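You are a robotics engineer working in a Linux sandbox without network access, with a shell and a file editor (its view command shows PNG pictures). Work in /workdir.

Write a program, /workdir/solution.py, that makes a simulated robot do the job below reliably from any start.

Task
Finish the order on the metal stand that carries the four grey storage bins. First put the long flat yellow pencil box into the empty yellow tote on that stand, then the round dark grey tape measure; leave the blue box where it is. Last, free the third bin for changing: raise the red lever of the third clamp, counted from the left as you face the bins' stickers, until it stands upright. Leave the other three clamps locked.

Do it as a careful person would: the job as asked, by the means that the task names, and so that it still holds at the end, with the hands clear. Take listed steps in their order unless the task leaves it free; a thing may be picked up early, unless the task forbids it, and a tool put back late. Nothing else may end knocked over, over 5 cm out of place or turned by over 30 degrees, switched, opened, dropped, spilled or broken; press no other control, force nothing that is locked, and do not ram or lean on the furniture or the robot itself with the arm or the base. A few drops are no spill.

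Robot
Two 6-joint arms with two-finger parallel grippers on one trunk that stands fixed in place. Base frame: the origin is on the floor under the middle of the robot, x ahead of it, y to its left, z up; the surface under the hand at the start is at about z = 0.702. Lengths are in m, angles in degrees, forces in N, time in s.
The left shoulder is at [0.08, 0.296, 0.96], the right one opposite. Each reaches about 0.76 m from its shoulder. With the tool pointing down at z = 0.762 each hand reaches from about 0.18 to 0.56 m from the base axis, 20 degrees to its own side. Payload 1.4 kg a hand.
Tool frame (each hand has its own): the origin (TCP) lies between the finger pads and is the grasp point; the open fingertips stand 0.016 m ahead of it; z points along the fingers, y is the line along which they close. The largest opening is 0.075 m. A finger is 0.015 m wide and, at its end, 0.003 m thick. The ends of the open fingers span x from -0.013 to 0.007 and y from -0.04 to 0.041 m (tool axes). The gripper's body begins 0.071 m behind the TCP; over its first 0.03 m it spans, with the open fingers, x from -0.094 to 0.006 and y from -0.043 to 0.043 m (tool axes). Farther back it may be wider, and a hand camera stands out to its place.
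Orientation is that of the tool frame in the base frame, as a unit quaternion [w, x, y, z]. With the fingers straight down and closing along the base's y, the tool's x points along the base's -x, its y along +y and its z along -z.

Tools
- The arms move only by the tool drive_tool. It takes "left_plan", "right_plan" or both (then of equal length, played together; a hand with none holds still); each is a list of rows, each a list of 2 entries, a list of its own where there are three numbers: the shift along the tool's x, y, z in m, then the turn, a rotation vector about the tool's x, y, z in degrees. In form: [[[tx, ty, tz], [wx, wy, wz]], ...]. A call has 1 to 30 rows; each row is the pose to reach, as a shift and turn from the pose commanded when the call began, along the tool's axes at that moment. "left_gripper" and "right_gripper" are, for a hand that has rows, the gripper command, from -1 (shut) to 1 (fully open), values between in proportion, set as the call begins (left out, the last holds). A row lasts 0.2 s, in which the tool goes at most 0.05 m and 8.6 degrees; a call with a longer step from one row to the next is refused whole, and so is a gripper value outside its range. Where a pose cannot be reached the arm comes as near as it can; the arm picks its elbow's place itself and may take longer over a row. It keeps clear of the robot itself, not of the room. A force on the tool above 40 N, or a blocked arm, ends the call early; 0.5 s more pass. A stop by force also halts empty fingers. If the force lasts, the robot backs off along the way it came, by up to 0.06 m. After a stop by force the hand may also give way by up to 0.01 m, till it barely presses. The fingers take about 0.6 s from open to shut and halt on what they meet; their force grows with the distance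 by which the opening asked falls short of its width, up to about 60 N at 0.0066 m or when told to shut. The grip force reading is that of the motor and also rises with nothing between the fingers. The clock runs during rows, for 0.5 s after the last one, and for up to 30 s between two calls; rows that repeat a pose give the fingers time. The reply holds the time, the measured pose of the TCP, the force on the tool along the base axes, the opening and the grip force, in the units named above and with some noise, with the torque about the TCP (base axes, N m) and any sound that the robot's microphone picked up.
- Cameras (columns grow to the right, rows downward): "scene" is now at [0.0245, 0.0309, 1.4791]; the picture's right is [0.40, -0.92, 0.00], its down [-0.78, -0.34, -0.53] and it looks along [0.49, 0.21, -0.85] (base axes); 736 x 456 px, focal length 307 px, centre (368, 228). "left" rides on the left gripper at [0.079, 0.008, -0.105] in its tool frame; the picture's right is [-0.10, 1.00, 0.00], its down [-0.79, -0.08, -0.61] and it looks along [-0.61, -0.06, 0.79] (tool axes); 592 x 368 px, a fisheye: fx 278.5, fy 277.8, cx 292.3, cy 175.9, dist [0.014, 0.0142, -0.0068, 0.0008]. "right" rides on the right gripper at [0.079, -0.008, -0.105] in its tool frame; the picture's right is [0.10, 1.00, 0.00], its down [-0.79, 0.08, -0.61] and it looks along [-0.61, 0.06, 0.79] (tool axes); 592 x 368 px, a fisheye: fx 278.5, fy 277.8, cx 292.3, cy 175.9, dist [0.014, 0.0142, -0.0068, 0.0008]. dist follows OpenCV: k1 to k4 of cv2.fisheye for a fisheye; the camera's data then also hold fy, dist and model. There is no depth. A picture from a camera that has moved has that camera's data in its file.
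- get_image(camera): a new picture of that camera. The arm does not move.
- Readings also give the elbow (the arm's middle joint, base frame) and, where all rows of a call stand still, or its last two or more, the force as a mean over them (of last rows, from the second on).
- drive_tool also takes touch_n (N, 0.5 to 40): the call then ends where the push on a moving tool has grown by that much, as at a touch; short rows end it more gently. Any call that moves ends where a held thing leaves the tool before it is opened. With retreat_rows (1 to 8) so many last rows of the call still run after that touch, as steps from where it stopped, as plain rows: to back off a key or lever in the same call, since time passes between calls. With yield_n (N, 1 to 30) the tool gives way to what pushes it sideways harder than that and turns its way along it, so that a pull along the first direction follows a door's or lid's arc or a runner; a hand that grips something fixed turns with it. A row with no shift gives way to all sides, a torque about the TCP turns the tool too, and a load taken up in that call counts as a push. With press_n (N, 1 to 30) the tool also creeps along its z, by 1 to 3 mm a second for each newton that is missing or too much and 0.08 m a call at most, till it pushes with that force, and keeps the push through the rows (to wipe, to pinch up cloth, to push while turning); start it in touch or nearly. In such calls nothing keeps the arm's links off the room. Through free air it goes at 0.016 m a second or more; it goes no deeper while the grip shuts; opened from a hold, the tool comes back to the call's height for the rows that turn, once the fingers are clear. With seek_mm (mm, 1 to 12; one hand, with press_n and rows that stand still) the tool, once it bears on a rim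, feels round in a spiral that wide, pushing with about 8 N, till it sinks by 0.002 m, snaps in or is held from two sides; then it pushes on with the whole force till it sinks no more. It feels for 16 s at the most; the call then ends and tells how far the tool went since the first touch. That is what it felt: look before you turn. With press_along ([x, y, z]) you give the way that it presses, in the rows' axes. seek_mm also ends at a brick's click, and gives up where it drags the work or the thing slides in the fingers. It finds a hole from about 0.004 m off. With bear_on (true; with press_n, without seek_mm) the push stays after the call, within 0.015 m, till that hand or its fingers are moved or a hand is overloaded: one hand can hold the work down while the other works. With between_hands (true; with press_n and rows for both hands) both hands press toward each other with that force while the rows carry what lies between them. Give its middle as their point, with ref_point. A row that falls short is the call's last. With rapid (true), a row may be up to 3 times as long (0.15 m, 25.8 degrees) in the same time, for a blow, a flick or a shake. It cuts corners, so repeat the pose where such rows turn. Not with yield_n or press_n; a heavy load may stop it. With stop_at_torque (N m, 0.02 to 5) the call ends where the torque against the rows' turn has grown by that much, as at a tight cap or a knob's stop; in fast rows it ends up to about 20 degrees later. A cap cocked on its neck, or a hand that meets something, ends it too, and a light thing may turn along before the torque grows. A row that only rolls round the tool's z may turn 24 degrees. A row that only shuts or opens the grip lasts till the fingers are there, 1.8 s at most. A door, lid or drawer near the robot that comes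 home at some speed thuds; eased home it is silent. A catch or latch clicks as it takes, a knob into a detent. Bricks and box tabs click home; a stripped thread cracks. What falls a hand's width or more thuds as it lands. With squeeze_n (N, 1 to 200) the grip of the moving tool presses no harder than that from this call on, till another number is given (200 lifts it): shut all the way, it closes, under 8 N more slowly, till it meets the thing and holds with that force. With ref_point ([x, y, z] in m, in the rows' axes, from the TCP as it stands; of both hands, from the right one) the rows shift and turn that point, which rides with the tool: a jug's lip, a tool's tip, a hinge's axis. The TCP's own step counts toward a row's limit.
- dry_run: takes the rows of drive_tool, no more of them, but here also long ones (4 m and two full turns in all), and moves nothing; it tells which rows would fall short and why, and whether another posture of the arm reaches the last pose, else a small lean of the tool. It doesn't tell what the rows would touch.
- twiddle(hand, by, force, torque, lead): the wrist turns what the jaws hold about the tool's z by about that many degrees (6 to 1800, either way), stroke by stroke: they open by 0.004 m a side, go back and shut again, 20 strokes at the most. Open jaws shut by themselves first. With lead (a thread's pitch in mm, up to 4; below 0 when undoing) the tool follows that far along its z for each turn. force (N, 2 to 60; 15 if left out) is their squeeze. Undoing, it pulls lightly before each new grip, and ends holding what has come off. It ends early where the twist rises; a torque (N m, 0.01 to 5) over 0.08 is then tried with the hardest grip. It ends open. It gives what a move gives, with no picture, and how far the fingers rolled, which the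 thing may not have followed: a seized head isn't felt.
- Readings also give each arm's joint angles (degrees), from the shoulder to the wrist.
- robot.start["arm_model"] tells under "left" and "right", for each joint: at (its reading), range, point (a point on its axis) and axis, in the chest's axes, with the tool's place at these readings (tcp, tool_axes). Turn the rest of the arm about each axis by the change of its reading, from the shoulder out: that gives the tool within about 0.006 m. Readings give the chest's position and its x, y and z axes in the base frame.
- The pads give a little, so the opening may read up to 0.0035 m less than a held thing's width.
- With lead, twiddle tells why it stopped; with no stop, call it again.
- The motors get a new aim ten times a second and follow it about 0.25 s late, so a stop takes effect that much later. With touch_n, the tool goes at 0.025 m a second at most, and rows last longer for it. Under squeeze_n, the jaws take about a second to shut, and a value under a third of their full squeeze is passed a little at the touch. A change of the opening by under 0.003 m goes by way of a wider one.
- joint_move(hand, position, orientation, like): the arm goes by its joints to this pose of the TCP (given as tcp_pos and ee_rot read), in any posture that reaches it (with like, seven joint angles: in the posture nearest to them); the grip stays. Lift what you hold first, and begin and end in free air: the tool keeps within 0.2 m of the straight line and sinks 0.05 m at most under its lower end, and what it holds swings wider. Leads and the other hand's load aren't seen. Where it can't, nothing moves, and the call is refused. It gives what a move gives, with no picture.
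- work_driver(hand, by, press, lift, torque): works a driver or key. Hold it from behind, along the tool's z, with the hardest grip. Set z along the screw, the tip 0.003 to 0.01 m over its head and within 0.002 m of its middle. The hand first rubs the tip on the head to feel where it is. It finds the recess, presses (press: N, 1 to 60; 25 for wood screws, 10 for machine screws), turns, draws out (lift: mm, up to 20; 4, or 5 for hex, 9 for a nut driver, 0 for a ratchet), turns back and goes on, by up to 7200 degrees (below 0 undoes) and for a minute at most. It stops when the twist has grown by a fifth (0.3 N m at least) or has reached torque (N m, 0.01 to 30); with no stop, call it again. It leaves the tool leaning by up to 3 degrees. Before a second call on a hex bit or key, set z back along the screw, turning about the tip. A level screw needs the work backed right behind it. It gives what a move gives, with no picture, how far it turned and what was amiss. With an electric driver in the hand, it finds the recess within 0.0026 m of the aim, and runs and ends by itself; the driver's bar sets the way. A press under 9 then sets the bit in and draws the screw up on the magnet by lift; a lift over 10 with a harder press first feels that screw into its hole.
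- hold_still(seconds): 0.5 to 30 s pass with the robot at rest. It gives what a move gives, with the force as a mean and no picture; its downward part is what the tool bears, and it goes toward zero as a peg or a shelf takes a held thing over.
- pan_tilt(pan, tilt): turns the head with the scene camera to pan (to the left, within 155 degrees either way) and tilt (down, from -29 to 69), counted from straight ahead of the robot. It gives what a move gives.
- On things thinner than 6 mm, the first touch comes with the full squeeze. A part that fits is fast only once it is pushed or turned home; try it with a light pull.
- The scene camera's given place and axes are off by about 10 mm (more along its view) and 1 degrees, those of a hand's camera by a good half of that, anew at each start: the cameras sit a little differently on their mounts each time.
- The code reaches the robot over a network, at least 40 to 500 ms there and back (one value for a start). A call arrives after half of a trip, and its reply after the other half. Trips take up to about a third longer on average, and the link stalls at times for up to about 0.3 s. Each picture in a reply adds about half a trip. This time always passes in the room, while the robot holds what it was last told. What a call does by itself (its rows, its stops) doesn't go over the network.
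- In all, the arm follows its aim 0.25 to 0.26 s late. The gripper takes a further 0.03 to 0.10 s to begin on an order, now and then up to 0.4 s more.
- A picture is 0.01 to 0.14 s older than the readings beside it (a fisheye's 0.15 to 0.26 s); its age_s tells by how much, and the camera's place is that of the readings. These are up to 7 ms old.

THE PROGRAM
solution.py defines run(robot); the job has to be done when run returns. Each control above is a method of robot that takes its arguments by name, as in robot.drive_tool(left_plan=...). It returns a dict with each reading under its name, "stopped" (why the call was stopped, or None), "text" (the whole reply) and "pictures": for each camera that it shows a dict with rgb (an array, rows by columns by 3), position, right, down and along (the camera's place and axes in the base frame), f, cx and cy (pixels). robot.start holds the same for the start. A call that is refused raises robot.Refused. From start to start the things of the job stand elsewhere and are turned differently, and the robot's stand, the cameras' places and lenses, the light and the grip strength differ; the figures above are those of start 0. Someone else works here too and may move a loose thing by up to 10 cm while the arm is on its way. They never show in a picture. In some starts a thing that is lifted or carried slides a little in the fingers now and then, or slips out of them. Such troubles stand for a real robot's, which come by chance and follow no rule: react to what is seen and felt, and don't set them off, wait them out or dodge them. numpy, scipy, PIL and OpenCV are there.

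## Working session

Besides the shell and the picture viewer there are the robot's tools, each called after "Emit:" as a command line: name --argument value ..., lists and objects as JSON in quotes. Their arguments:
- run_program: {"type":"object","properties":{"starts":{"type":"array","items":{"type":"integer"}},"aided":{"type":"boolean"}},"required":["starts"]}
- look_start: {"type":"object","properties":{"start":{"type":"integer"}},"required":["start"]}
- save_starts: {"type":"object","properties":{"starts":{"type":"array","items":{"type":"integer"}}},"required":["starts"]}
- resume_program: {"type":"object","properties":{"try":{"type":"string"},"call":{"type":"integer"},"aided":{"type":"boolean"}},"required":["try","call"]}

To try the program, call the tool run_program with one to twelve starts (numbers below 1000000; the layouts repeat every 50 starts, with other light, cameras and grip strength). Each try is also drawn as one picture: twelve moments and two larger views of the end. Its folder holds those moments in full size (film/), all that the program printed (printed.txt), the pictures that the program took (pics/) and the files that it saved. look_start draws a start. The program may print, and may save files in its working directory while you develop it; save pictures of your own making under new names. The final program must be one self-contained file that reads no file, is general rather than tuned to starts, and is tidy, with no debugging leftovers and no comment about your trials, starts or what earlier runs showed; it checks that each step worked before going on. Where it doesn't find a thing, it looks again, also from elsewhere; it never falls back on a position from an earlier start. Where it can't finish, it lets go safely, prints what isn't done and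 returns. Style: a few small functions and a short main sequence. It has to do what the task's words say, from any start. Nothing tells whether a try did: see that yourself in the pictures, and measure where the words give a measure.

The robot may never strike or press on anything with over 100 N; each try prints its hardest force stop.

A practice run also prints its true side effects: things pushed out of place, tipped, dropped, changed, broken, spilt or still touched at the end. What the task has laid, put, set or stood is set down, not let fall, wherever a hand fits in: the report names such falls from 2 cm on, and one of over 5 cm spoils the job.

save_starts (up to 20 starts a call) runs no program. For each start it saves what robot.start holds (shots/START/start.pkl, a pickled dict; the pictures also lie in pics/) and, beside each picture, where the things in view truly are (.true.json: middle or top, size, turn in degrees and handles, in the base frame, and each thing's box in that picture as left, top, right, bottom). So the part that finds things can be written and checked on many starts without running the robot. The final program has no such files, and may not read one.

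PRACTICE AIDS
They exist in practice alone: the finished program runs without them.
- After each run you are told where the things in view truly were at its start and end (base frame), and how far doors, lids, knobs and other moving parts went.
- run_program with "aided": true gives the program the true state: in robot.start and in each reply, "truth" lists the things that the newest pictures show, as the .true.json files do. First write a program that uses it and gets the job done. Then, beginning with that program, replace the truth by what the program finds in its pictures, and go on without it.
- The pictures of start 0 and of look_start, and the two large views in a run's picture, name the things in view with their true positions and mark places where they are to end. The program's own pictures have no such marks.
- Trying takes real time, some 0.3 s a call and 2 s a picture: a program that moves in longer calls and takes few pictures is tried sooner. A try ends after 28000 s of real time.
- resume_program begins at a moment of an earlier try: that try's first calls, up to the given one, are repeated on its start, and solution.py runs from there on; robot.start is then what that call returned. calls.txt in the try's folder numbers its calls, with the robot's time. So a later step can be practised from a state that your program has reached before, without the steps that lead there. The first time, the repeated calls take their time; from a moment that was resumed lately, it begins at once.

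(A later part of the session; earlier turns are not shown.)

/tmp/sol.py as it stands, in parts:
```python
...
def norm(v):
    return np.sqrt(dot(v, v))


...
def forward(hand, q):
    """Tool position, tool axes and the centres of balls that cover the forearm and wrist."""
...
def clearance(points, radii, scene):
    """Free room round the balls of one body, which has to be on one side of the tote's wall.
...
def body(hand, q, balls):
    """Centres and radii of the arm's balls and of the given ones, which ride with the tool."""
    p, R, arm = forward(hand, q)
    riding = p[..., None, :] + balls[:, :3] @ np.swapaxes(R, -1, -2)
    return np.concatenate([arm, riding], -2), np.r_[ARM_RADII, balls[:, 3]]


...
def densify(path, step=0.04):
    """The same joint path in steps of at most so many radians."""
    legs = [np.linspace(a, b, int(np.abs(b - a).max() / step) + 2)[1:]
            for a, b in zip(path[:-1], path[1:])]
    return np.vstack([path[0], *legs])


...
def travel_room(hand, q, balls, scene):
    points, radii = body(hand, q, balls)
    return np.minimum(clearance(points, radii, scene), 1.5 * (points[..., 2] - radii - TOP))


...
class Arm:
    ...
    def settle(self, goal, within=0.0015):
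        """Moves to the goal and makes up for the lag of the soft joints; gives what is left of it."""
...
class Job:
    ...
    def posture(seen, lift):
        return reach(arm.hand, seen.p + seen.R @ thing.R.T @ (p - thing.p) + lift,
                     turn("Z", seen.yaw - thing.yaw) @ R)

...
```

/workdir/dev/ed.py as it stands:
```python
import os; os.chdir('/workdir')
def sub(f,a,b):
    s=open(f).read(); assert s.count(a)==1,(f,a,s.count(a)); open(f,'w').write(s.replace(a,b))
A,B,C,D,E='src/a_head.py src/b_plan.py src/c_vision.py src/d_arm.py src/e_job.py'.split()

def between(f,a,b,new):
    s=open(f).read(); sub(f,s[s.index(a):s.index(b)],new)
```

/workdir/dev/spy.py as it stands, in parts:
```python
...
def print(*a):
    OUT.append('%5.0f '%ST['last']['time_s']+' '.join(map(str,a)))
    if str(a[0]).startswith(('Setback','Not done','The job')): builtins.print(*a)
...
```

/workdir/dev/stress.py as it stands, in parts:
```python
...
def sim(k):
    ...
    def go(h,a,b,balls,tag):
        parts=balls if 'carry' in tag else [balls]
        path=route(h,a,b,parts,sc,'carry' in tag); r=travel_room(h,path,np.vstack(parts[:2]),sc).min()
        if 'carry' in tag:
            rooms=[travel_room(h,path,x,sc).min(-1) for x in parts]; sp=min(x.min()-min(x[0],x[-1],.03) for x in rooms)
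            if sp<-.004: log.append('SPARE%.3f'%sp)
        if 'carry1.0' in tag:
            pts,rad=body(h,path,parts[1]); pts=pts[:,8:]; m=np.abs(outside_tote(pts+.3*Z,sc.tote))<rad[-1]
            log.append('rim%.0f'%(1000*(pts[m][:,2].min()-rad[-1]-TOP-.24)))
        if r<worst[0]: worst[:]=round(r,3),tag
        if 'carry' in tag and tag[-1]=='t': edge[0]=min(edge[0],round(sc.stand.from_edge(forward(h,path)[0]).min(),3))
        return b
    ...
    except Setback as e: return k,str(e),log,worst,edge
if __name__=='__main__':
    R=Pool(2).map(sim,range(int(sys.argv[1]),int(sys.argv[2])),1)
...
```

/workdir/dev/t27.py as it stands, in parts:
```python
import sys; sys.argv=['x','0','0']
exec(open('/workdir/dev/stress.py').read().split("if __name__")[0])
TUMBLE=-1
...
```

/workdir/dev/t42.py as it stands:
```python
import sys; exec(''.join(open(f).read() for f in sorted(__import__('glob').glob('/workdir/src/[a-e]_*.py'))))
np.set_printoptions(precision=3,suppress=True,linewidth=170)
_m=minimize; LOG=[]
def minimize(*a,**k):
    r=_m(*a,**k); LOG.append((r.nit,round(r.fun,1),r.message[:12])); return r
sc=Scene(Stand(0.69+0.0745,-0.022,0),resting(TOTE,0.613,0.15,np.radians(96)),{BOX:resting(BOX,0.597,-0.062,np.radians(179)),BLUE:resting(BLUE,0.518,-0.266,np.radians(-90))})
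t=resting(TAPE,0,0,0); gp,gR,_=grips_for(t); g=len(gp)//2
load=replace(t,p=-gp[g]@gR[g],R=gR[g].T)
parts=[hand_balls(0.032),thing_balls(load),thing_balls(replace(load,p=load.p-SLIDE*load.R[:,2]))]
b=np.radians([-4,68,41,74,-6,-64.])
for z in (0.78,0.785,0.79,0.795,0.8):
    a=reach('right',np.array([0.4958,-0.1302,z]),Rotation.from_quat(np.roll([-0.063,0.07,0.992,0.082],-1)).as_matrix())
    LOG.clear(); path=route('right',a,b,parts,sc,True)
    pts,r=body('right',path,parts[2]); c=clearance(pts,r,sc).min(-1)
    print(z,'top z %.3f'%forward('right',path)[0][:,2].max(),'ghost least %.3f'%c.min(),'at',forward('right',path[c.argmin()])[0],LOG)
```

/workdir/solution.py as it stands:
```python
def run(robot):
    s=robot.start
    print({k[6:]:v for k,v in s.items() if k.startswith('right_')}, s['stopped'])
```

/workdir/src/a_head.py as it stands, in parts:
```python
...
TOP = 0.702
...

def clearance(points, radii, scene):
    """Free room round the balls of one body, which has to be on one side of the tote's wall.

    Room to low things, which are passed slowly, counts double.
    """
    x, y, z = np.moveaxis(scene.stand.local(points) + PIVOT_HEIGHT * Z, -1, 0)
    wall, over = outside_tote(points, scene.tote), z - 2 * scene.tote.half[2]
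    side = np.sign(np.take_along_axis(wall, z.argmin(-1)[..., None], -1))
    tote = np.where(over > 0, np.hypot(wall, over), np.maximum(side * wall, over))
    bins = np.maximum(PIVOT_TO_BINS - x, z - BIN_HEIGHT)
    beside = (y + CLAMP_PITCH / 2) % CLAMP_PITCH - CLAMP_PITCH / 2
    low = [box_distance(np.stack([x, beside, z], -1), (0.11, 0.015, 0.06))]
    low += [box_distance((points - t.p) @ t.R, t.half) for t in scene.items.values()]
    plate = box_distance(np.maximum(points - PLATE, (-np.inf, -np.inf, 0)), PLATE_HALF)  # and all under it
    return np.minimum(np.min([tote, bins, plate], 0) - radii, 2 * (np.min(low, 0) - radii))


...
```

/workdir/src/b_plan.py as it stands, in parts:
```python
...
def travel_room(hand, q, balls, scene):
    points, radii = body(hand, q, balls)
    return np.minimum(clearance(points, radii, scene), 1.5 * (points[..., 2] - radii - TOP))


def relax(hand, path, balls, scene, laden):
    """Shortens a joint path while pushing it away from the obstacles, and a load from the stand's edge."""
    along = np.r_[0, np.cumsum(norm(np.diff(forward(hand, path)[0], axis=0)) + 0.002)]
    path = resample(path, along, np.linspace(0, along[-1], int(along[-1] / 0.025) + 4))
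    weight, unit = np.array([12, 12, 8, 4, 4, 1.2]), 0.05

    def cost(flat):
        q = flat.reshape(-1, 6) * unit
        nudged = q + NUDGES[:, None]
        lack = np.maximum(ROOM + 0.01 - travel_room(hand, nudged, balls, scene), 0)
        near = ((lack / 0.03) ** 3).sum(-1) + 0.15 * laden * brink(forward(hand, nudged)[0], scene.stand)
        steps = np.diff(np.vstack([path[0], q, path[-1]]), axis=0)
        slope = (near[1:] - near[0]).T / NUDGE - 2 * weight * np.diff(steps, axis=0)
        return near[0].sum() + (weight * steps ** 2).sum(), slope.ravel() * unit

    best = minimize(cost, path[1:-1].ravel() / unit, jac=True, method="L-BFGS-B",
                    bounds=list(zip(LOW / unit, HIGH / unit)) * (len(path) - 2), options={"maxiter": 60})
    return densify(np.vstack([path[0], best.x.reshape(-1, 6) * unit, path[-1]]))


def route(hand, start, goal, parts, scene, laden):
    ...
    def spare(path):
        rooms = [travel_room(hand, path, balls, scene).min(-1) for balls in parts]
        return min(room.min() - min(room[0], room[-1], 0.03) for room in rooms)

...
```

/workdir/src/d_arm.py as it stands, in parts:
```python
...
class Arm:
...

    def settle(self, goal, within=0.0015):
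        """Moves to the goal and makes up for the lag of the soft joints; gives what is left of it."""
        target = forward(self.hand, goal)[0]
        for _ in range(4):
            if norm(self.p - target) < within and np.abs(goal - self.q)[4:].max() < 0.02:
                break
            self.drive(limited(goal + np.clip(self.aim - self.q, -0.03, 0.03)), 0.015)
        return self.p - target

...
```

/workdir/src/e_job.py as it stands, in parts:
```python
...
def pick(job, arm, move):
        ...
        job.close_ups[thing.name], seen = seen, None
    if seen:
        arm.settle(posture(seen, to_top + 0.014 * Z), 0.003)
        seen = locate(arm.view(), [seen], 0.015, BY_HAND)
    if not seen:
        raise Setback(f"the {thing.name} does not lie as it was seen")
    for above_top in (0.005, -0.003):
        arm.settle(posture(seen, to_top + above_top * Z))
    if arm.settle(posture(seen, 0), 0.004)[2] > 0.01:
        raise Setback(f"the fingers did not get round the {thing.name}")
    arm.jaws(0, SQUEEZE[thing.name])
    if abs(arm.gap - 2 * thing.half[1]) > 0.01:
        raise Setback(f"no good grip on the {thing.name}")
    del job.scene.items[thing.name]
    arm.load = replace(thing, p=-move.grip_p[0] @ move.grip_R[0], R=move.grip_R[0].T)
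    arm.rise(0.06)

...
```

Emit:
resume_program --try "079_start476" --call 62

```text
start 476: the program ran to its end; ended at 96 s after 0 calls; force stops 0; side effects: none; picture: runs/087_start476/film.png
truly, at the start (base frame, m): pencil box middle [0.608, -0.222, 0.714], turned 156.0 degrees; spare tote middle [0.594, 0.139, 0.822], turned 35.0 degrees; tape measure middle [0.466, -0.153, 0.735], turned -64.0 degrees; third clamp lever middle [0.69, -0.122, 0.743], turned to -0.0 degrees (shut 0.0, open 100.0); stationery box middle [0.52, -0.38, 0.724], turned -90.0 degrees; second clamp lever middle [0.69, 0.354, 0.743], turned to -0.0 degrees (shut 0.0, open 100.0); fourth clamp lever middle [0.69, -0.606, 0.743], turned to -0.0 degrees (shut 0.0, open 100.0)
truly, at the end (base frame, m): pencil box middle [0.608, -0.222, 0.714], turned 156.0 degrees; spare tote middle [0.594, 0.139, 0.822], turned 35.0 degrees; tape measure middle [0.533, -0.505, 0.735], turned 80.0 degrees; third clamp lever middle [0.69, -0.122, 0.743], turned to -0.0 degrees (shut 0.0, open 100.0); stationery box middle [0.52, -0.38, 0.724], turned -90.0 degrees; third clamp plunger middle [0.797, -0.122, 0.73], slid to 0.0004 (shut -0.001, open 0.024); third clamp tip middle [0.841, -0.122, 0.73], slid to 0.002 (shut 0.0, open 0.005); tissue box middle [0.995, -0.207, 0.808], turned -97.0 degrees; fourth clamp lever middle [0.69, -0.606, 0.743], turned to -0.0 degrees (shut 0.0, open 100.0); cotton pad box middle [0.985, -0.062, 0.81], turned -88.0 degrees; fourth clamp plunger middle [0.797, -0.606, 0.73], slid to 0.0004 (shut -0.001, open 0.024); fourth clamp tip middle [0.841, -0.606, 0.73], slid to 0.002 (shut 0.0, open 0.005)
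truly, parts that move: third clamp lever turns from 0 (shut) to 100 (open) degrees: -0 at the start, -0 to -0 on the way, -0 at the end; second clamp lever turns from 0 (shut) to 100 (open) degrees: -0 at the start, -0 to -0 on the way, -0 at the end; fourth clamp lever turns from 0 (shut) to 100 (open) degrees: -0 at the start, -0 to -0 on the way, -0 at the end; third clamp plunger slides from -1 (shut) to 24 (open) mm: 0.4 at the start, 0.4 to 0.4 on the way, 0.4 at the end; third clamp tip slides from 0 (shut) to 5 (open) mm: 2 at the start, 2 to 2 on the way, 2 at the end; fourth clamp plunger slides from -1 (shut) to 24 (open) mm: 0.4 at the start, 0.4 to 0.4 on the way, 0.4 at the end; fourth clamp tip slides from 0 (shut) to 5 (open) mm: 2 at the start, 2 to 2 on the way, 2 at the end
{'tcp_pos': [0.6229, -0.216, 0.7508], 'ee_rot': [0.242, 0.207, 0.947, -0.049], 'ft_force': [5.0, 1.3, -1.2], 'moment': [0.01, 0.06, 0.06], 'finger_gap': 0.0749, 'grip_force': 0.0, 'joint angles': [10.8, 67.5, 0.0, 53.7, 34.7, 105.8, 32.1], 'elbow': [0.3181, -0.2483, 1.0579]} None
```

Emit:
resume_program --try "079_start476" --call 63

```text
start 476: the program ran to its end; ended at 97 s after 0 calls; force stops 0; side effects: none; picture: runs/088_start476/film.png
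truly, at the start (base frame, m): pencil box middle [0.608, -0.222, 0.714], turned 156.0 degrees; spare tote middle [0.594, 0.139, 0.822], turned 35.0 degrees; tape measure middle [0.466, -0.153, 0.735], turned -64.0 degrees; third clamp lever middle [0.69, -0.122, 0.743], turned to -0.0 degrees (shut 0.0, open 100.0); stationery box middle [0.52, -0.38, 0.724], turned -90.0 degrees; second clamp lever middle [0.69, 0.354, 0.743], turned to -0.0 degrees (shut 0.0, open 100.0); fourth clamp lever middle [0.69, -0.606, 0.743], turned to -0.0 degrees (shut 0.0, open 100.0)
truly, at the end (base frame, m): pencil box middle [0.608, -0.222, 0.714], turned 156.0 degrees; spare tote middle [0.594, 0.139, 0.822], turned 35.0 degrees; tape measure middle [0.533, -0.505, 0.735], turned 80.0 degrees; third clamp lever middle [0.69, -0.122, 0.743], turned to -0.0 degrees (shut 0.0, open 100.0); stationery box middle [0.52, -0.38, 0.724], turned -90.0 degrees; third clamp plunger middle [0.797, -0.122, 0.73], slid to 0.0004 (shut -0.001, open 0.024); third clamp tip middle [0.841, -0.122, 0.73], slid to 0.002 (shut 0.0, open 0.005); tissue box middle [0.995, -0.207, 0.808], turned -97.0 degrees; fourth clamp lever middle [0.69, -0.606, 0.743], turned to -0.0 degrees (shut 0.0, open 100.0); cotton pad box middle [0.985, -0.062, 0.81], turned -88.0 degrees; fourth clamp plunger middle [0.797, -0.606, 0.73], slid to 0.0004 (shut -0.001, open 0.024); fourth clamp tip middle [0.841, -0.606, 0.73], slid to 0.002 (shut 0.0, open 0.005)
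truly, parts that move: third clamp lever turns from 0 (shut) to 100 (open) degrees: -0 at the start, -0 to -0 on the way, -0 at the end; second clamp lever turns from 0 (shut) to 100 (open) degrees: -0 at the start, -0 to -0 on the way, -0 at the end; fourth clamp lever turns from 0 (shut) to 100 (open) degrees: -0 at the start, -0 to -0 on the way, -0 at the end; third clamp plunger slides from -1 (shut) to 24 (open) mm: 0.4 at the start, 0.4 to 0.4 on the way, 0.4 at the end; third clamp tip slides from 0 (shut) to 5 (open) mm: 2 at the start, 2 to 2 on the way, 2 at the end; fourth clamp plunger slides from -1 (shut) to 24 (open) mm: 0.4 at the start, 0.4 to 0.4 on the way, 0.4 at the end; fourth clamp tip slides from 0 (shut) to 5 (open) mm: 2 at the start, 2 to 2 on the way, 2 at the end
{'tcp_pos': [0.6236, -0.2169, 0.7384], 'ee_rot': [0.244, 0.208, 0.946, -0.048], 'ft_force': [0.3, 0.7, 1.2], 'moment': [-0.01, 0.07, 0.02], 'finger_gap': 0.0749, 'grip_force': 0.0, 'joint angles': [10.7, 68.6, 0.0, 54.5, 32.4, 105.7, 32.1], 'elbow': [0.3201, -0.2483, 1.0529]} None
```

```bash
cd /workdir && cat src/[a-e]_*.py > solution.py && cat dev/load.py && (time python dev/stress.py 0 24 > /tmp/stress_old.txt) 2>&1 | grep real; python - <<'E'
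exec(open('/workdir/dev/ed.py').read())
import glob
def where(s): return [f for f in (A,B,C,D,E) if s in open(f).read()][0]
def s(a,b): sub(where(a),a,b)
s('''def clearance(points, radii, scene):
    """Free room round the balls of one body, which has to be on one side of the tote's wall.

    Room to low things, which are passed slowly, counts double.
''','''def clearance(points, radii, scene, leeway=2.0):
    """Free room round the balls of one body, which has to be on one side of the tote's wall.

    Room to low things counts leeway times, since a slow hand may come closer to them.
''')
s('radii, 2 * (np.min(low, 0) - radii))','radii, leeway * (np.min(low, 0) - radii))')
s('''    points, radii = body(hand, q, balls)
    return np.minimum(clearance(points, radii, scene), 1.5 * (points[..., 2] - radii - TOP))
''','''    """The room of each ball of a moving arm: to the obstacles, and to the stand's top."""
    points, radii = body(hand, q, balls)
    return np.array([clearance(points, radii, scene, 1.1), 1.5 * (points[..., 2] - radii - TOP)])
''')
s('((lack / 0.03) ** 3).sum(-1) +','((lack / 0.03) ** 3).sum((0, -1)) +')
s('rooms = [travel_room(hand, path, balls, scene).min(-1) for balls in parts]','rooms = np.vstack([travel_room(hand, path, balls, scene).min(-1) for balls in parts])')
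s('def settle(self, goal, within=0.0015):','def settle(self, goal, within=0.0015, rounds=4):')
s('''        for _ in range(4):
            if norm(self.p''','''        for _ in range(rounds):
            if norm(self.p''')
s('-0.03, 0.03)), 0.015)','-0.03, 0.03)), 0.011)')
s('arm.settle(posture(seen, 0), 0.004)','arm.settle(posture(seen, 0), 0.004, rounds=2)')
sub('dev/stress.py','rooms=[travel_room(h,path,x,sc).min(-1) for x in parts]','rooms=np.vstack([travel_room(h,path,x,sc).min(-1) for x in parts])')
sub('dev/stress.py',"        if 'carry' in tag:\n","        if 1:\n")
sub('dev/stress.py',"'SPARE%.3f'%sp","'SPARE%.3f'%sp+tag")
E
cat src/[a-e]_*.py > solution.py; python dev/t42.py
```

```text
import json,pickle,sys,time,glob
for f in sorted(glob.glob('/workdir/src/[a-e]_*.py')): exec(compile(open(f).read(),f,'exec'))
np.set_printoptions(precision=3,suppress=True,linewidth=170)
NAMES={'pencil box':BOX,'tape measure':TAPE,'stationery box':BLUE,'spare tote':TOTE}
def scene_of(L):
    T={t['name']:t for t in L}
    piv=None
    for n,dy in(('third clamp lever',0),('fourth clamp lever',.484)):
        if n in T and piv is None:
            y=np.arctan2(-T[n]['axis'][0],T[n]['axis'][1]); piv=Stand(*(T[n]['pivot']+turn('Z',y)@Y*dy)[:2],y)
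    it={v:Thing(v,np.array(T[k]['centre']),turn('Z',np.radians(T[k]['yaw'])),np.array(HALF_SIZE[v])) for k,v in NAMES.items() if k in T}
    return Scene(piv,it.pop(TOTE,None),it)
def true_scene(s):
    return scene_of([t for c in ['scene','left','right'] for t in json.load(open(f'/workdir/shots/{s}/pics/000_{c}.true.json'))['things']])
def rpose(rep,h):
    return np.array(rep[h+'_tcp_pos']),Rotation.from_quat(np.roll(rep[h+'_ee_rot'],-1)).as_matrix()
def start(s): return pickle.load(open(f'/workdir/shots/{s}/start.pkl','rb'))
def logs(pat): 
    for f in sorted(glob.glob(f'/workdir/runs/{pat}/log.pkl')):
        L=pickle.load(open(f,'rb')); m,pv=calibrate_head([masked(e) for e in L if e['tag'].startswith('get_bear')])
        for e in L: e['run']=f.split('/')[-2]; e['mount']=m; e['pivot']=pv; yield e
def sheet(ims,cols,out='/workdir/dev/z.png'):
    ims=list(ims)
    while len(ims)%cols: ims.append(ims[0]*0)
    cv2.imwrite(out,np.vstack([np.hstack(ims[i:i+cols]) for i in range(0,len(ims),cols)]))
def bgr(v,g=1): return np.ascontiguousarray(np.clip((v.rgb[...,::-1]/255)**g*255,0,255).astype(np.uint8))

def arm_of(l,h):
    a=Arm.__new__(Arm); a.hand=h; a.load=None; a.note(l); return a

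def masked(e,mount=np.zeros(6)):
    v=View(e['pic'],mount); v.hidden|=v.cover(PLATE + PLATE_HALF * grid((-1, 1), (-1, 1), (-1, 1)), 3)
    for h in SIDE: arm_of(e['last'],h).hide(v)
    return v
real	3m34.540s
0.78 top z 0.898 ghost least 0.025 at [ 0.496 -0.13   0.78 ] [(60, np.float64(0.7), 'STOP: TOTAL ')]
0.785 top z 0.873 ghost least 0.024 at [ 0.496 -0.13   0.785] [(60, np.float64(0.6), 'STOP: TOTAL ')]
0.79 top z 0.873 ghost least 0.024 at [ 0.496 -0.13   0.79 ] [(60, np.float64(0.5), 'STOP: TOTAL ')]
0.795 top z 0.887 ghost least 0.024 at [ 0.496 -0.13   0.795] [(60, np.float64(0.6), 'STOP: TOTAL ')]
0.8 top z 0.990 ghost least 0.017 at [ 0.507 -0.129  0.817] [(60, np.float64(1.1), 'STOP: TOTAL ')]
```

```bash
cd /workdir && (time python dev/stress.py 0 50 > /tmp/stress_new.txt) 2>&1 | grep real; cat /tmp/stress_old.txt /tmp/stress_new.txt
```

```text
real	7m2.607s
24 ok of 24
0 ok tr0(0.17,-0.40) pr7(0.09,0.03) pl2 rim90 tr7(0.15,0.03) tl3 rim89 Lr14 0.029 back edge 0.099
1 ok pr6(0.19,-0.05) pl2 rim98 tl4 rim97 Lr13 0.02 back edge 0.076
2 ok tr1(0.15,-0.50) pr7(0.07,-0.02) pl3 rim96 tr11(0.09,-0.02) tl6 rim96 Lr14 0.02 back edge 0.09
3 ok pl6 rim116 tl2 rim87 Lr11 0.027 app edge 0.034
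4 ok pr7 rim105 tl6 rim104 Lr15 0.017 app edge 0.114
5 ok pr5(0.13,0.08) pl2 rim96 tl4 rim99 Lr13 0.034 carry0.8t edge 0.117
6 ok pr9(0.13,-0.05) pl2 rim98 tl3 rim92 Lr13 0.025 back edge 0.034
7 ok pr6(0.09,-0.07) pl3 rim100 tl1 rim98 Lr11 0.032 carry0.8t edge 0.157
8 ok pr8(0.07,-0.07) pl2 rim94 tr6(0.09,-0.02) tl1 rim66 Lr13 0.02 carry0.8p edge 0.09
9 ok pr9(0.19,-0.02) pl5 rim110 tl2 rim85 Lr11 0.026 back edge 0.1
10 ok tr1(0.17,-0.50) pr8(0.11,-0.07) pl5 rim90 tr8(0.13,-0.07) tl4 rim99 Lr13 0.026 carry0.8t edge 0.127
11 ok pr6(0.13,0.05) pl2 rim95 tr6(0.11,0.05) tl1 rim95 Lr13 0.029 carry0.8p edge 0.11
12 ok tr0(0.17,-0.40) pr8(0.13,0.00) pl4 rim100 tr7(0.13,-0.02) tl4 rim100 Lr14 0.026 carry0.8t edge 0.099
13 ok pr5(0.15,0.08) pl2 rim100 tl4 rim99 Lr13 0.031 back edge 0.073
14 ok pr7(0.15,-0.12) pl3 rim126 tl1 rim96 Lr13 0.025 app edge 0.046
15 ok pr5(0.11,0.08) pl2 rim104 tl5 rim76 Lr13 0.034 carry0.8t edge 0.109
16 ok pr15(0.09,-0.05) pl7 rim97 tr7(0.13,-0.07) tl4 rim103 Lr18 0.025 carry0.8t edge 0.129
17 ok pl5 rim109 tr6(0.09,0.03) tl1 rim87 Lr12 0.021 carry0.8p edge 0.023
18 ok pr9(0.13,0.00) pl4 rim117 tr8(0.11,0.00) tl4 rim103 Lr14 0.029 back edge 0.11
19 ok pl6 rim91 tr17(0.13,0.00) tl7 rim96 Lr14 0.015 carry0.8t edge 0.13
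20 ok pr6(0.17,0.00) pl3 rim102 tl2 rim94 Lr13 0.008 carry0.8p edge 0.06
21 ok tr0(0.17,-0.42) pr10(0.13,-0.05) pl7 rim109 tr10(0.13,-0.05) tl7 rim105 Lr14 0.024 back edge 0.108
22 ok pr5(0.09,-0.02) pl2 rim106 tr7(0.07,-0.02) tl1 rim76 Lr13 0.024 app edge 0.07
23 ok pr6(0.11,0.05) pl2 rim91 tl1 rim72 Lr14 0.032 carry0.8t edge 0.052
50 ok of 50
0 ok tr0(0.17,-0.40) pr7(0.09,0.03) pl2 rim92 tr7(0.15,0.03) tl3 rim90 Lr14 0.029 back edge 0.099
1 ok pr6(0.19,-0.05) pl2 rim106 tl4 rim97 Lr13 0.02 back edge 0.076
2 ok tr1(0.15,-0.50) pr7(0.07,-0.02) pl3 rim96 tr11(0.09,-0.02) tl6 rim103 Lr14 0.02 back edge 0.09
3 ok pl6 rim137 tl2 rim94 Lr11 0.027 app edge 0.034
4 ok pr7 rim102 tl6 rim106 Lr15 0.017 app edge 0.114
5 ok pr5(0.13,0.08) pl2 rim98 tl4 rim98 Lr13 0.021 carry0.8p edge 0.117
6 ok pr9(0.13,-0.05) pl2 rim96 tl3 rim92 Lr13 0.014 carry0.8p edge 0.034
7 ok pr6(0.09,-0.07) pl3 rim98 tl1 rim103 Lr11 0.03 carry1.0p edge 0.157
8 ok pr8(0.07,-0.07) pl2 rim94 tr6(0.09,-0.02) tl1 rim56 Lr13 0.011 carry0.8p edge 0.09
9 ok pr9(0.19,-0.02) pl5 rim101 tl2 rim85 Lr11 0.017 carry0.8p edge 0.1
10 ok tr1(0.17,-0.50) pr8(0.11,-0.07) pl5 rim86 tr8(0.13,-0.07) tl4 rim99 Lr13 0.026 carry0.8t edge 0.127
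11 ok pr6(0.13,0.05) pl2 rim94 tr6(0.11,0.05) tl1 rim96 Lr13 0.029 back edge 0.11
12 ok tr0(0.17,-0.40) pr8(0.13,0.00) pl4 rim100 tr7(0.13,-0.02) tl4 rim99 Lr14 0.026 carry0.8t edge 0.099
13 ok pr5(0.15,0.08) pl2 rim99 tl4 rim99 Lr13 0.021 carry0.8p edge 0.073
14 ok pr7(0.15,-0.12) pl3 rim116 tl1 rim96 Lr13 0.025 app edge 0.046
15 ok pr5(0.11,0.08) pl2 SPARE-0.005carry1.0p rim95 tl5 rim78 Lr13 0.025 carry1.0p edge 0.109
16 ok pr15(0.09,-0.05) pl7 rim98 tr7(0.13,-0.07) tl4 rim101 Lr18 0.025 carry0.8t edge 0.129
17 ok pl5 rim106 tr6(0.09,0.03) tl1 rim92 Lr12 0.021 carry0.8p edge 0.023
18 ok pr9(0.13,0.00) pl4 rim118 tr8(0.11,0.00) tl4 rim103 Lr14 0.029 back edge 0.11
19 ok pl6 rim83 tr17(0.13,0.00) tl7 rim98 Lr14 0.015 carry1.0p edge 0.13
20 ok pr6(0.17,0.00) pl3 rim104 tl2 rim95 Lr13 0.004 carry0.8p edge 0.06
21 ok tr0(0.17,-0.42) pr10(0.13,-0.05) pl7 rim99 tr10(0.13,-0.05) tl7 rim105 Lr14 0.024 back edge 0.108
22 ok pr5(0.09,-0.02) pl2 rim97 tr7(0.07,-0.02) tl1 rim76 Lr13 0.024 app edge 0.07
23 ok pr6(0.11,0.05) pl2 rim95 tl1 rim72 Lr14 0.029 back edge 0.052
24 ok pr4 rim100 tr6 rim93 Lr22 0.015 carry0.8t edge 0.086
25 ok pr6(0.07,0.10) pl2 rim85 tr6(0.09,0.03) tl1 rim83 Lr12 0.027 carry1.0p edge 0.09
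26 ok tr0(0.17,-0.40) pr8(0.09,0.03) pl4 rim99 tr9(0.07,0.10) tl3 rim94 Lr14 0.026 carry0.8t edge 0.07
27 ok tr1(0.17,-0.40) pr7(0.13,-0.02) pl3 rim72 tr8(0.13,-0.05) tl4 rim105 Lr14 0.029 app edge 0.084
28 ok pr2 rim99 tr7 rim102 Lr11 0.018 carry1.0t edge 0.194
29 ok pr5(0.09,-0.02) pl2 rim96 tr5(0.13,-0.02) tl1 rim97 Lr11 0.029 back edge 0.13
30 ok pr9(0.13,0.05) pl4 rim95 tl2 rim90 Lr16 0.021 carry0.8p edge 0.13
31 ok pl5 rim95 tr8(0.11,-0.10) tl4 rim98 Lr18 0.026 app edge 0.11
32 ok pr8 rim91 tl1 rim102 Lr13 0.016 carry0.8p edge 0.098
33 ok pl3 rim104 tl1 rim60 Lr13 0.029 back edge 0.123
34 ok tr1(0.19,-0.35) pr8(0.09,-0.02) pl5 rim89 tr6(0.11,-0.05) tl2 rim110 Lr12 0.026 carry0.8p edge 0.059
35 ok tr2(0.17,-0.37) pr10(0.13,-0.10) pl5 rim126 tr10(0.13,-0.07) tl7 rim104 Lr16 0.006 carry0.8p edge 0.118
36 ok pr10(0.07,-0.10) pl4 rim90 tl7 rim69 Lr16 0.01 carry0.8p edge 0.084
37 ok pr8(0.11,-0.05) pl4 rim107 tl5 rim96 Lr12 0.017 carry0.8p edge 0.094
38 ok pr5(0.13,0.03) pl2 rim97 tr9(0.07,-0.02) tl1 rim81 Lr13 0.002 carry0.8p edge 0.07
39 ok pr8(0.13,-0.05) pl4 rim92 tr5(0.13,0.10) tl1 rim97 Lr14 0.015 carry0.8p edge 0.093
40 ok pr5 rim104 tr6(0.09,-0.02) tl1 rim81 Lr13 0.027 back edge 0.081
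41 ok pr3 rim106 tl6 rim70 Lr11 0.025 carry1.0t edge 0.095
42 ok pr7(0.13,0.00) pl3 rim92 tl6 rim97 Lr12 0.025 carry0.8p edge 0.048
43 ok pr5(0.13,0.13) pl2 rim115 tr5(0.13,0.13) tl1 rim87 Lr12 0.029 back edge 0.066
44 ok pr5 rim102 tr1 rim101 Lr13 0.025 carry1.0p edge 0.065
45 ok pr8 rim67 tl4 rim104 Lr11 0.022 back edge 0.082
46 ok pl3 rim107 tl1 rim90 Lr11 0.028 back edge 0.04
47 ok pr9(0.07,-0.10) pl4 SPARE-0.011carry1.0p rim93 tl7 rim106 Lr16 0.012 carry1.0p edge 0.153
48 ok pr6 rim108 tr3 rim94 Lr12 0.029 back edge 0.125
49 ok pr2 rim121 tr3 rim102 Lr11 0.022 carry1.0p edge 0.15
```

```bash
cd /workdir && cat > dev/t43.py <<'E'
import sys; sys.argv=['x','0','0']
src=open('/workdir/dev/stress.py').read().replace("if __name__=='__main__':","if 0:"); exec(src)
def collect(k):
    calls=[]
    global route
    route=lambda *a:(calls.append(pickle.dumps(a)),np.array([a[1],a[2]]))[1]
    try: sim(k)
    except Exception as e: print(k,e)
    return calls
src2=src[src.index('def sim'):src.index('if 0:')].replace("if 'carry1.0' in tag:","if 0:"); exec(src2)
R=Pool(2).map(collect,range(50),1)
pickle.dump([c for r in R for c in r],open('/tmp/routes.pkl','wb'))
E
python dev/t43.py; cat > dev/t44.py <<'E'
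import os; os.environ['OMP_NUM_THREADS']='1'; os.environ['OPENBLAS_NUM_THREADS']='1'
exec(open('/workdir/dev/load.py').read())
from multiprocessing import Pool
C=[pickle.loads(c) for c in pickle.load(open('/tmp/routes.pkl','rb'))]
C=[a for a in C if a[5] and forward(a[0],a[1])[0][2]<.9 and forward(a[0],a[2])[0][2]<.9]
_m=minimize
def one(x):
    global minimize
    i,it=x; a=C[i]
    def minimize(*b,**k): k['options']={'maxiter':it}; return _m(*b,**k)
    t=time.process_time(); path=route(*a); t=time.process_time()-t
    p=forward(a[0],path)[0]; mid=(norm(p-p[0])>.05)&(norm(p-p[-1])>.05)
    r=travel_room(a[0],path,np.vstack(a[3]),a[4])[0].min(-1)
    return p[:,2].max(),r[mid].min(initial=.06),r.min()-min(r[0],r[-1],.05),t
for it in (60,120,250):
    R=np.array(Pool(2).map(one,[(i,it) for i in range(len(C))]))
    print(it,len(R)); print(np.percentile(R,[0,5,25,50,75,95,100],axis=0).T)
E
python dev/t44.py
```

```text
60 66
[[ 0.819  0.822  0.844  0.88   0.893  0.962  1.089]
 [ 0.005  0.012  0.036  0.049  0.051  0.058  0.06 ]
 [-0.02  -0.004  0.     0.     0.     0.003  0.008]
 [ 0.085  0.111  0.161  0.234  0.445  1.27   1.346]]
120 66
[[ 0.819  0.822  0.839  0.875  0.888  0.916  1.089]
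 [ 0.005  0.015  0.039  0.05   0.052  0.054  0.06 ]
 [-0.018 -0.004  0.     0.     0.     0.003  0.008]
 [ 0.12   0.157  0.276  0.389  0.873  2.132  2.414]]
250 66
[[ 0.819  0.822  0.839  0.875  0.888  0.917  1.089]
 [ 0.005  0.017  0.039  0.05   0.052  0.054  0.06 ]
 [-0.018 -0.004  0.     0.     0.     0.003  0.008]
 [ 0.123  0.157  0.384  0.757  1.754  4.375  5.01 ]]
```

```bash
cd /workdir && cat > dev/t45.py <<'E'
import os; os.environ['OMP_NUM_THREADS']='1'; os.environ['OPENBLAS_NUM_THREADS']='1'
exec(open('/workdir/dev/load.py').read())
from multiprocessing import Pool
C=[pickle.loads(c) for c in pickle.load(open('/tmp/routes.pkl','rb'))]
C=[a for a in C if a[5] and forward(a[0],a[1])[0][2]<.9]
_r=relax
def one(i):
    global relax
    a=C[i]; n=[]
    def relax(*b): n.append(1); return _r(*b)
    t=time.process_time(); path=route(*a); t=time.process_time()-t
    p=forward(a[0],path)[0]; mid=(norm(p-p[0])>.05)&(norm(p-p[-1])>.05)
    rr=np.array([travel_room(a[0],path,b,a[4])[0].min(-1) for b in a[3]]); r=rr.min(0)
    j=np.where(mid,r,1).argmin()
    if p[:,2].max()>max(.92,p[-1,2]+.06) or r[j]<.02 or len(n)>1: print(i,a[0],'relaxes',len(n),'top %.3f'%p[:,2].max(),'ends',rr[:,0],rr[:,-1],'mid',rr[:,j],'at',p[j]-p[0],p[j]-p[-1])
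    return p[:,2].max()-p[-1,2],r[j],r.min()-min(r[0],r[-1],.05),t
R=np.array(Pool(2).map(one,range(len(C))))
print(len(R)); print(np.percentile(R,[0,5,25,50,75,95,100],axis=0).T)
E
sed -i 's/"maxiter": 60/"maxiter": 120/' src/b_plan.py src/a_head.py; python dev/t45.py
```

```text
21 left relaxes 1 top 1.104 ends [0.056 0.026 0.028] [0.11  0.087 0.056] mid [0.067 0.078 0.046] at [ 0.021 -0.023  0.058] [-0.063 -0.287 -0.192]
24 left relaxes 3 top 1.084 ends [0.075 0.036 0.036] [0.11  0.1   0.054] mid [0.076 0.07  0.036] at [ 0.    -0.     0.056] [-0.107 -0.345 -0.197]
26 right relaxes 3 top 1.089 ends [0.061 0.019 0.016] [0.052 0.011 0.01 ] mid [0.076 0.055 0.01 ] at [-0.155 -0.004  0.053] [0.    0.    0.052]
27 left relaxes 3 top 1.082 ends [0.056 0.013 0.008] [0.11  0.098 0.056] mid [0.072 0.066 0.01 ] at [ 0.   -0.    0.06] [-0.104 -0.414 -0.19 ]
30 right relaxes 3 top 0.899 ends [0.072 0.057 0.055] [0.038 0.017 0.017] mid [0.051 0.055 0.013] at [-0.046  0.09   0.048] [ 0.024 -0.001  0.047]
31 left relaxes 1 top 1.107 ends [0.039 0.019 0.014] [0.105 0.099 0.056] mid [0.055 0.064 0.02 ] at [ 0.038 -0.015  0.07 ] [ 0.014 -0.334 -0.18 ]
35 left relaxes 1 top 1.099 ends [0.048 0.06  0.06 ] [0.115 0.099 0.052] mid [0.049 0.072 0.072] at [ 0.019 -0.023  0.04 ] [-0.12  -0.272 -0.211]
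38 right relaxes 2 top 0.887 ends [0.069 0.034 0.023] [0.029 0.029 0.029] mid [0.077 0.081 0.035] at [ 0.038 -0.002  0.062] [ 0.146 -0.187  0.057]
39 left relaxes 1 top 1.107 ends [0.05  0.038 0.038] [0.111 0.081 0.06 ] mid [0.05  0.078 0.041] at [ 0.017 -0.014  0.06 ] [-0.096 -0.186 -0.192]
40 right relaxes 2 top 0.845 ends [0.118 0.118 0.118] [0.043 0.05  0.05 ] mid [0.048 0.085 0.085] at [0.02  0.082 0.035] [ 0.037 -0.034  0.035]
66 left relaxes 1 top 1.094 ends [0.077 0.088 0.088] [0.106 0.088 0.055] mid [0.051 0.085 0.097] at [ 0.052 -0.003  0.108] [ 0.004 -0.22  -0.124]
71 left relaxes 1 top 1.104 ends [0.071 0.037 0.036] [0.112 0.084 0.055] mid [0.096 0.089 0.051] at [ 0.024 -0.     0.072] [-0.092 -0.327 -0.179]
75 left relaxes 1 top 1.104 ends [0.062 0.062 0.062] [0.095 0.086 0.056] mid [0.09  0.092 0.053] at [0.121 0.077 0.31 ] [-0.023 -0.203  0.058]
77 left relaxes 1 top 1.094 ends [0.07 0.07 0.07] [0.097 0.077 0.036] mid [0.052 0.113 0.116] at [0.058 0.015 0.206] [-0.039 -0.204 -0.025]
78 right relaxes 3 top 0.889 ends [0.061 0.048 0.04 ] [0.045 0.054 0.054] mid [0.04  0.052 0.058] at [-0.133  0.14   0.063] [0.    0.    0.062]
79 left relaxes 1 top 1.099 ends [0.041 0.059 0.061] [0.111 0.098 0.053] mid [0.052 0.075 0.043] at [ 0.035 -0.042  0.085] [-0.063 -0.327 -0.166]
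80 right relaxes 2 top 0.851 ends [0.027 0.036 0.027] [0.047 0.047 0.047] mid [0.046 0.068 0.068] at [-0.092 -0.033  0.024] [ 0.044 -0.001  0.023]
83 left relaxes 1 top 1.107 ends [0.057 0.044 0.043] [0.111 0.082 0.058] mid [0.136 0.096 0.052] at [0.101 0.052 0.323] [ 0.006 -0.172  0.071]
107 right relaxes 2 top 0.919 ends [0.064 0.041 0.04 ] [0.034 0.021 0.028] mid [0.052 0.061 0.05 ] at [-0.035  0.214  0.069] [ 0.013 -0.001  0.064]
108 left relaxes 1 top 1.113 ends [0.044 0.021 0.02 ] [0.118 0.081 0.054] mid [0.047 0.057 0.03 ] at [ 0.03  -0.022  0.064] [-0.07  -0.268 -0.188]
110 left relaxes 1 top 1.096 ends [0.102 0.041 0.031] [0.111 0.097 0.054] mid [0.083 0.084 0.035] at [0.043 0.005 0.04 ] [-0.05  -0.328 -0.212]
114 left relaxes 1 top 1.094 ends [0.085 0.085 0.085] [0.117 0.11  0.09 ] mid [0.138 0.11  0.052] at [0.15  0.28  0.284] [ 0.028 -0.084  0.052]
115 left relaxes 3 top 1.082 ends [0.078 0.038 0.027] [0.112 0.099 0.056] mid [0.077 0.084 0.033] at [ 0.    -0.     0.052] [-0.056 -0.346 -0.2  ]
118 right relaxes 3 top 0.862 ends [0.068 0.068 0.068] [0.043 0.051 0.059] mid [0.053 0.049 0.05 ] at [0.026 0.029 0.05 ] [ 0.039 -0.028  0.049]
119 left relaxes 1 top 1.105 ends [0.039 0.039 0.039] [0.112 0.096 0.046] mid [0.049 0.054 0.047] at [ 0.022 -0.029  0.052] [-0.163 -0.273 -0.2  ]
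124 left relaxes 1 top 1.104 ends [0.061 0.033 0.021] [0.098 0.087 0.057] mid [0.057 0.058 0.052] at [0.037 0.007 0.044] [-0.104 -0.281 -0.208]
126 left relaxes 1 top 1.094 ends [0.064 0.064 0.064] [0.098 0.077 0.036] mid [0.125 0.109 0.052] at [0.106 0.141 0.293] [ 0.009 -0.059  0.061]
127 right relaxes 3 top 0.887 ends [0.053 0.048 0.047] [0.06  0.01  0.009] mid [0.075 0.055 0.009] at [-0.098  0.023  0.053] [0.    0.    0.052]
128 left relaxes 3 top 1.082 ends [0.063 0.013 0.004] [0.113 0.086 0.053] mid [0.057 0.065 0.006] at [0.    0.    0.058] [-0.147 -0.309 -0.19 ]
131 left relaxes 1 top 1.106 ends [0.053 0.017 0.016] [0.116 0.099 0.056] mid [0.103 0.074 0.051] at [ 0.031 -0.021  0.075] [-0.052 -0.382 -0.177]
133 right relaxes 3 top 0.882 ends [ 0.047  0.002 -0.015] [0.075 0.064 0.063] mid [0.089 0.071 0.005] at [0.    0.    0.062] [ 0.123 -0.086  0.062]
134 left relaxes 1 top 1.103 ends [0.078 0.064 0.063] [0.112 0.09  0.052] mid [0.096 0.094 0.047] at [ 0.024 -0.021  0.061] [-0.07  -0.308 -0.191]
137 right relaxes 2 top 0.822 ends [0.043 0.015 0.012] [0.069 0.023 0.022] mid [0.104 0.063 0.051] at [-0.059  0.003  0.041] [ 0.048 -0.018  0.04 ]
138 left relaxes 1 top 1.094 ends [0.062 0.023 0.022] [0.11  0.095 0.062] mid [0.087 0.071 0.05 ] at [ 0.037 -0.014  0.067] [ 0.011 -0.42  -0.185]
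141 right relaxes 1 top 1.098 ends [0.093 0.054 0.048] [0.095 0.084 0.062] mid [0.138 0.107 0.052] at [0.007 0.311 0.313] [ 0.083 -0.107  0.063]
144 right relaxes 1 top 1.103 ends [0.051 0.054 0.046] [0.096 0.086 0.062] mid [0.116 0.095 0.052] at [0.181 0.176 0.308] [ 0.08  -0.137  0.056]
146 right relaxes 3 top 1.082 ends [0.072 0.061 0.06 ] [0.051 0.025 0.024] mid [0.062 0.061 0.024] at [-0.053  0.069  0.053] [0.    0.    0.052]
2 left relaxes 1 top 1.106 ends [0.045 0.062 0.066] [0.11  0.09  0.061] mid [0.049 0.062 0.07 ] at [ 0.028 -0.019  0.045] [-0.049 -0.289 -0.205]
6 left relaxes 1 top 1.101 ends [0.038 0.03  0.029] [0.111 0.096 0.056] mid [0.052 0.064 0.051] at [ 0.026 -0.019  0.049] [-0.029 -0.316 -0.202]
10 left relaxes 1 top 1.108 ends [0.043 0.065 0.065] [0.117 0.1   0.061] mid [0.047 0.063 0.066] at [ 0.025 -0.023  0.043] [-0.086 -0.265 -0.206]
12 left relaxes 1 top 1.094 ends [0.057 0.057 0.057] [0.097 0.073 0.029] mid [0.044 0.081 0.096] at [ 0.043 -0.036  0.107] [-0.057 -0.191 -0.124]
13 left relaxes 1 top 1.094 ends [0.102 0.103 0.083] [0.111 0.097 0.058] mid [0.128 0.103 0.052] at [0.091 0.127 0.303] [ 0.012 -0.203  0.057]
15 right relaxes 1 top 1.105 ends [0.088 0.084 0.083] [0.085 0.093 0.053] mid [0.12  0.096 0.052] at [0.113 0.158 0.304] [ 0.117 -0.19   0.052]
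18 left relaxes 1 top 1.108 ends [0.063 0.021 0.021] [0.107 0.079 0.066] mid [0.06  0.065 0.051] at [0.023 0.023 0.039] [-0.086 -0.242 -0.213]
20 right relaxes 3 top 0.827 ends [ 0.033  0.014 -0.018] [0.046 0.026 0.025] mid [0.064 0.073 0.05 ] at [-0.045 -0.026  0.029] [ 0.088 -0.03   0.036]
48 left relaxes 1 top 1.104 ends [0.06  0.022 0.021] [0.11  0.087 0.059] mid [0.132 0.096 0.051] at [0.084 0.093 0.309] [ 0.014 -0.178  0.058]
53 right relaxes 3 top 0.883 ends [0.086 0.066 0.066] [0.05  0.04  0.041] mid [0.051 0.031 0.036] at [-0.013  0.253  0.102] [ 0.    -0.     0.102]
54 left relaxes 3 top 1.082 ends [0.04  0.04  0.041] [0.112 0.091 0.052] mid [0.085 0.025 0.033] at [ 0.    -0.     0.172] [-0.112 -0.229 -0.08 ]
56 right relaxes 2 top 0.825 ends [0.048 0.041 0.03 ] [0.041 0.041 0.041] mid [0.056 0.049 0.048] at [-0.125  0.054  0.031] [ 0.042 -0.032  0.04 ]
57 left relaxes 1 top 1.118 ends [0.051 0.051 0.051] [0.103 0.08  0.054] mid [0.05  0.05  0.041] at [ 0.031 -0.021  0.059] [-0.141 -0.291 -0.193]
60 left relaxes 1 top 1.092 ends [0.055 0.034 0.034] [0.117 0.086 0.042] mid [0.074 0.078 0.051] at [0.075 0.041 0.273] [ 0.019 -0.26   0.022]
85 right relaxes 1 top 1.099 ends [0.041 0.037 0.027] [0.098 0.09  0.043] mid [0.116 0.107 0.052] at [0.106 0.051 0.106] [ 0.056 -0.385 -0.147]
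87 right relaxes 3 top 1.082 ends [0.067 0.069 0.063] [0.041 0.029 0.025] mid [0.047 0.062 0.027] at [-0.097  0.314  0.062] [-0.    -0.     0.057]
88 left relaxes 3 top 1.082 ends [0.056 0.027 0.027] [0.106 0.08  0.073] mid [0.053 0.062 0.026] at [ 0.    -0.     0.052] [-0.124 -0.201 -0.2  ]
91 right relaxes 3 top 0.882 ends [0.086 0.063 0.041] [0.098 0.07  0.063] mid [0.125 0.097 0.032] at [ 0.035 -0.191  0.076] [-0.039  0.178  0.075]
92 right relaxes 3 top 0.882 ends [0.062 0.069 0.068] [0.035 0.035 0.035] mid [0.043 0.032 0.045] at [-0.103  0.083  0.102] [ 0.045 -0.042  0.102]
93 left relaxes 1 top 1.108 ends [0.055 0.06  0.06 ] [0.108 0.095 0.063] mid [0.051 0.065 0.069] at [ 0.052 -0.051  0.109] [-0.096 -0.267 -0.142]
94 right relaxes 2 top 0.894 ends [0.104 0.07  0.063] [0.046 0.06  0.06 ] mid [0.041 0.062 0.063] at [-0.042  0.432  0.059] [ 0.058 -0.068  0.059]
97 right relaxes 3 top 0.883 ends [0.07  0.042 0.036] [0.065 0.059 0.057] mid [0.09  0.076 0.036] at [0.    0.    0.051] [ 0.064 -0.042  0.052]
98 left relaxes 1 top 1.096 ends [0.059 0.059 0.057] [0.111 0.096 0.061] mid [0.134 0.107 0.051] at [0.06  0.087 0.316] [ 0.06  -0.191  0.064]
101 right relaxes 1 top 1.103 ends [0.047 0.044 0.035] [0.119 0.093 0.041] mid [0.136 0.088 0.05 ] at [0.082 0.131 0.302] [ 0.083 -0.21   0.05 ]
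102 right relaxes 1 top 1.093 ends [0.042 0.018 0.014] [0.094 0.083 0.067] mid [0.058 0.054 0.039] at [ 0.03  -0.031  0.028] [ 0.071 -0.203 -0.204]
103 right relaxes 3 top 0.889 ends [0.068 0.037 0.026] [0.035 0.035 0.035] mid [0.104 0.087 0.034] at [0.    0.    0.056] [-0.037 -0.226  0.056]
104 left relaxes 1 top 1.106 ends [0.077 0.102 0.109] [0.106 0.087 0.061] mid [0.053 0.08  0.047] at [ 0.055 -0.02   0.065] [-0.074 -0.309 -0.188]
147 left relaxes 1 top 1.096 ends [0.059 0.026 0.021] [0.116 0.099 0.063] mid [0.059 0.069 0.027] at [ 0.026 -0.014  0.06 ] [ 0.001 -0.279 -0.19 ]
150 left relaxes 1 top 1.108 ends [0.053 0.065 0.07 ] [0.109 0.08  0.06 ] mid [0.141 0.088 0.05 ] at [0.105 0.02  0.316] [ 0.016 -0.174  0.064]
153 right relaxes 2 top 1.128 ends [0.039 0.025 0.014] [0.115 0.076 0.076] mid [0.083 0.073 0.052] at [-0.001 -0.032  0.044] [-0.207 -0.473 -0.204]
155 right relaxes 1 top 1.093 ends [0.051 0.04  0.014] [0.098 0.09  0.069] mid [0.081 0.086 0.045] at [0.049 0.01  0.031] [-0.083 -0.391 -0.217]
157 left relaxes 1 top 1.094 ends [0.074 0.094 0.094] [0.111 0.099 0.056] mid [0.139 0.1   0.052] at [0.172 0.243 0.312] [ 0.026 -0.169  0.061]
159 right relaxes 3 top 0.888 ends [0.081 0.044 0.043] [0.048 0.027 0.016] mid [0.086 0.073 0.019] at [-0.172  0.145  0.062] [0.    0.    0.057]
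160 left relaxes 3 top 1.082 ends [0.023 0.026 0.018] [0.106 0.093 0.063] mid [0.012 0.073 0.044] at [ 0.    -0.     0.088] [-0.055 -0.307 -0.16 ]
161 left relaxes 1 top 1.096 ends [0.033 0.067 0.067] [0.105 0.089 0.062] mid [0.051 0.095 0.095] at [ 0.006 -0.026  0.05 ] [-0.012 -0.462 -0.183]
162 right relaxes 1 top 1.105 ends [0.043 0.045 0.015] [0.116 0.084 0.046] mid [0.066 0.062 0.033] at [0.04  0.019 0.028] [-0.022 -0.441 -0.218]
164 right relaxes 3 top 1.094 ends [0.038 0.022 0.022] [0.103 0.094 0.069] mid [0.038 0.06  0.021] at [0.    0.    0.053] [-0.044 -0.33  -0.2  ]
165 right relaxes 1 top 1.093 ends [0.074 0.074 0.074] [0.103 0.089 0.046] mid [0.09  0.09  0.052] at [0.131 0.176 0.27 ] [ 0.177 -0.226  0.038]
166
[[ 0.023  0.039  0.048  0.061  0.075  0.109  0.309]
 [ 0.005  0.02   0.042  0.051  0.052  0.054  0.072]
 [-0.018 -0.003  0.     0.     0.     0.002  0.008]
 [ 0.127  0.238  0.381  0.476  0.62   2.3    2.696]]
```

```bash
cd /workdir && cat > dev/t46.py <<'E'
import os; os.environ['OMP_NUM_THREADS']='1'; os.environ['OPENBLAS_NUM_THREADS']='1'
exec(open('/workdir/dev/load.py').read())
C=[pickle.loads(c) for c in pickle.load(open('/tmp/routes.pkl','rb'))]
C=[a for a in C if a[5] and forward(a[0],a[1])[0][2]<.9]
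for i in (24,26,27,30,38,78,87,115,118,127,133,146,20,53,54,91,92,160):
    h,a,b,parts,sc,l=C[i]
    path=relax(h,densify([a,b]),np.vstack(parts),sc,l); p=forward(h,path)[0]
    rooms=np.vstack([travel_room(h,path,x,sc).min(-1) for x in parts])
    print(i,*['%s %.3f<%.3f d%.3f/%.3f;'%(n,r.min(),min(r[0],r[-1],.03),norm(p[r.argmin()]-p[0]),norm(p[r.argmin()]-p[-1])) for n,r in zip('hand handtop load loadtop ghost ghosttop'.split(),rooms) if r.min()<min(r[0],r[-1],.03)-.004])
E
python dev/t46.py
```

```text
24 ghost 0.025<0.030 d0.022/0.441;
26 load 0.005<0.011 d0.135/0.022; ghost -0.029<0.010 d0.101/0.067;
27 ghost -0.009<0.008 d0.034/0.489;
30 ghost 0.009<0.017 d0.111/0.055;
38 hand -0.014<0.029 d0.261/0.143; load -0.027<0.029 d0.284/0.181; ghost -0.038<0.023 d0.261/0.143;
78 hand 0.014<0.030 d0.156/0.091; ghost 0.003<0.030 d0.156/0.091;
87 hand -0.015<0.030 d0.374/0.157; load -0.040<0.029 d0.374/0.157; ghost -0.067<0.025 d0.374/0.157;
115 ghost 0.017<0.027 d0.027/0.421;
118 hand -0.003<0.030 d0.114/0.106; load -0.017<0.030 d0.180/0.179; ghost -0.020<0.030 d0.215/0.216;
127 ghost -0.031<0.009 d0.061/0.070;
133 ghost -0.027<-0.015 d0.029/0.157;
146 ghost 0.013<0.024 d0.089/0.060;
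20 ghost -0.023<-0.018 d0.028/0.148;
53 ghost -0.010<0.030 d0.242/0.067;
54 ghost 0.001<0.030 d0.065/0.334;
91 ghost 0.013<0.030 d0.045/0.377;
92 hand -0.001<0.030 d0.198/0.174; load -0.033<0.030 d0.198/0.174; ghost -0.063<0.030 d0.198/0.174;
160 ghost 0.001<0.018 d0.035/0.392;
```

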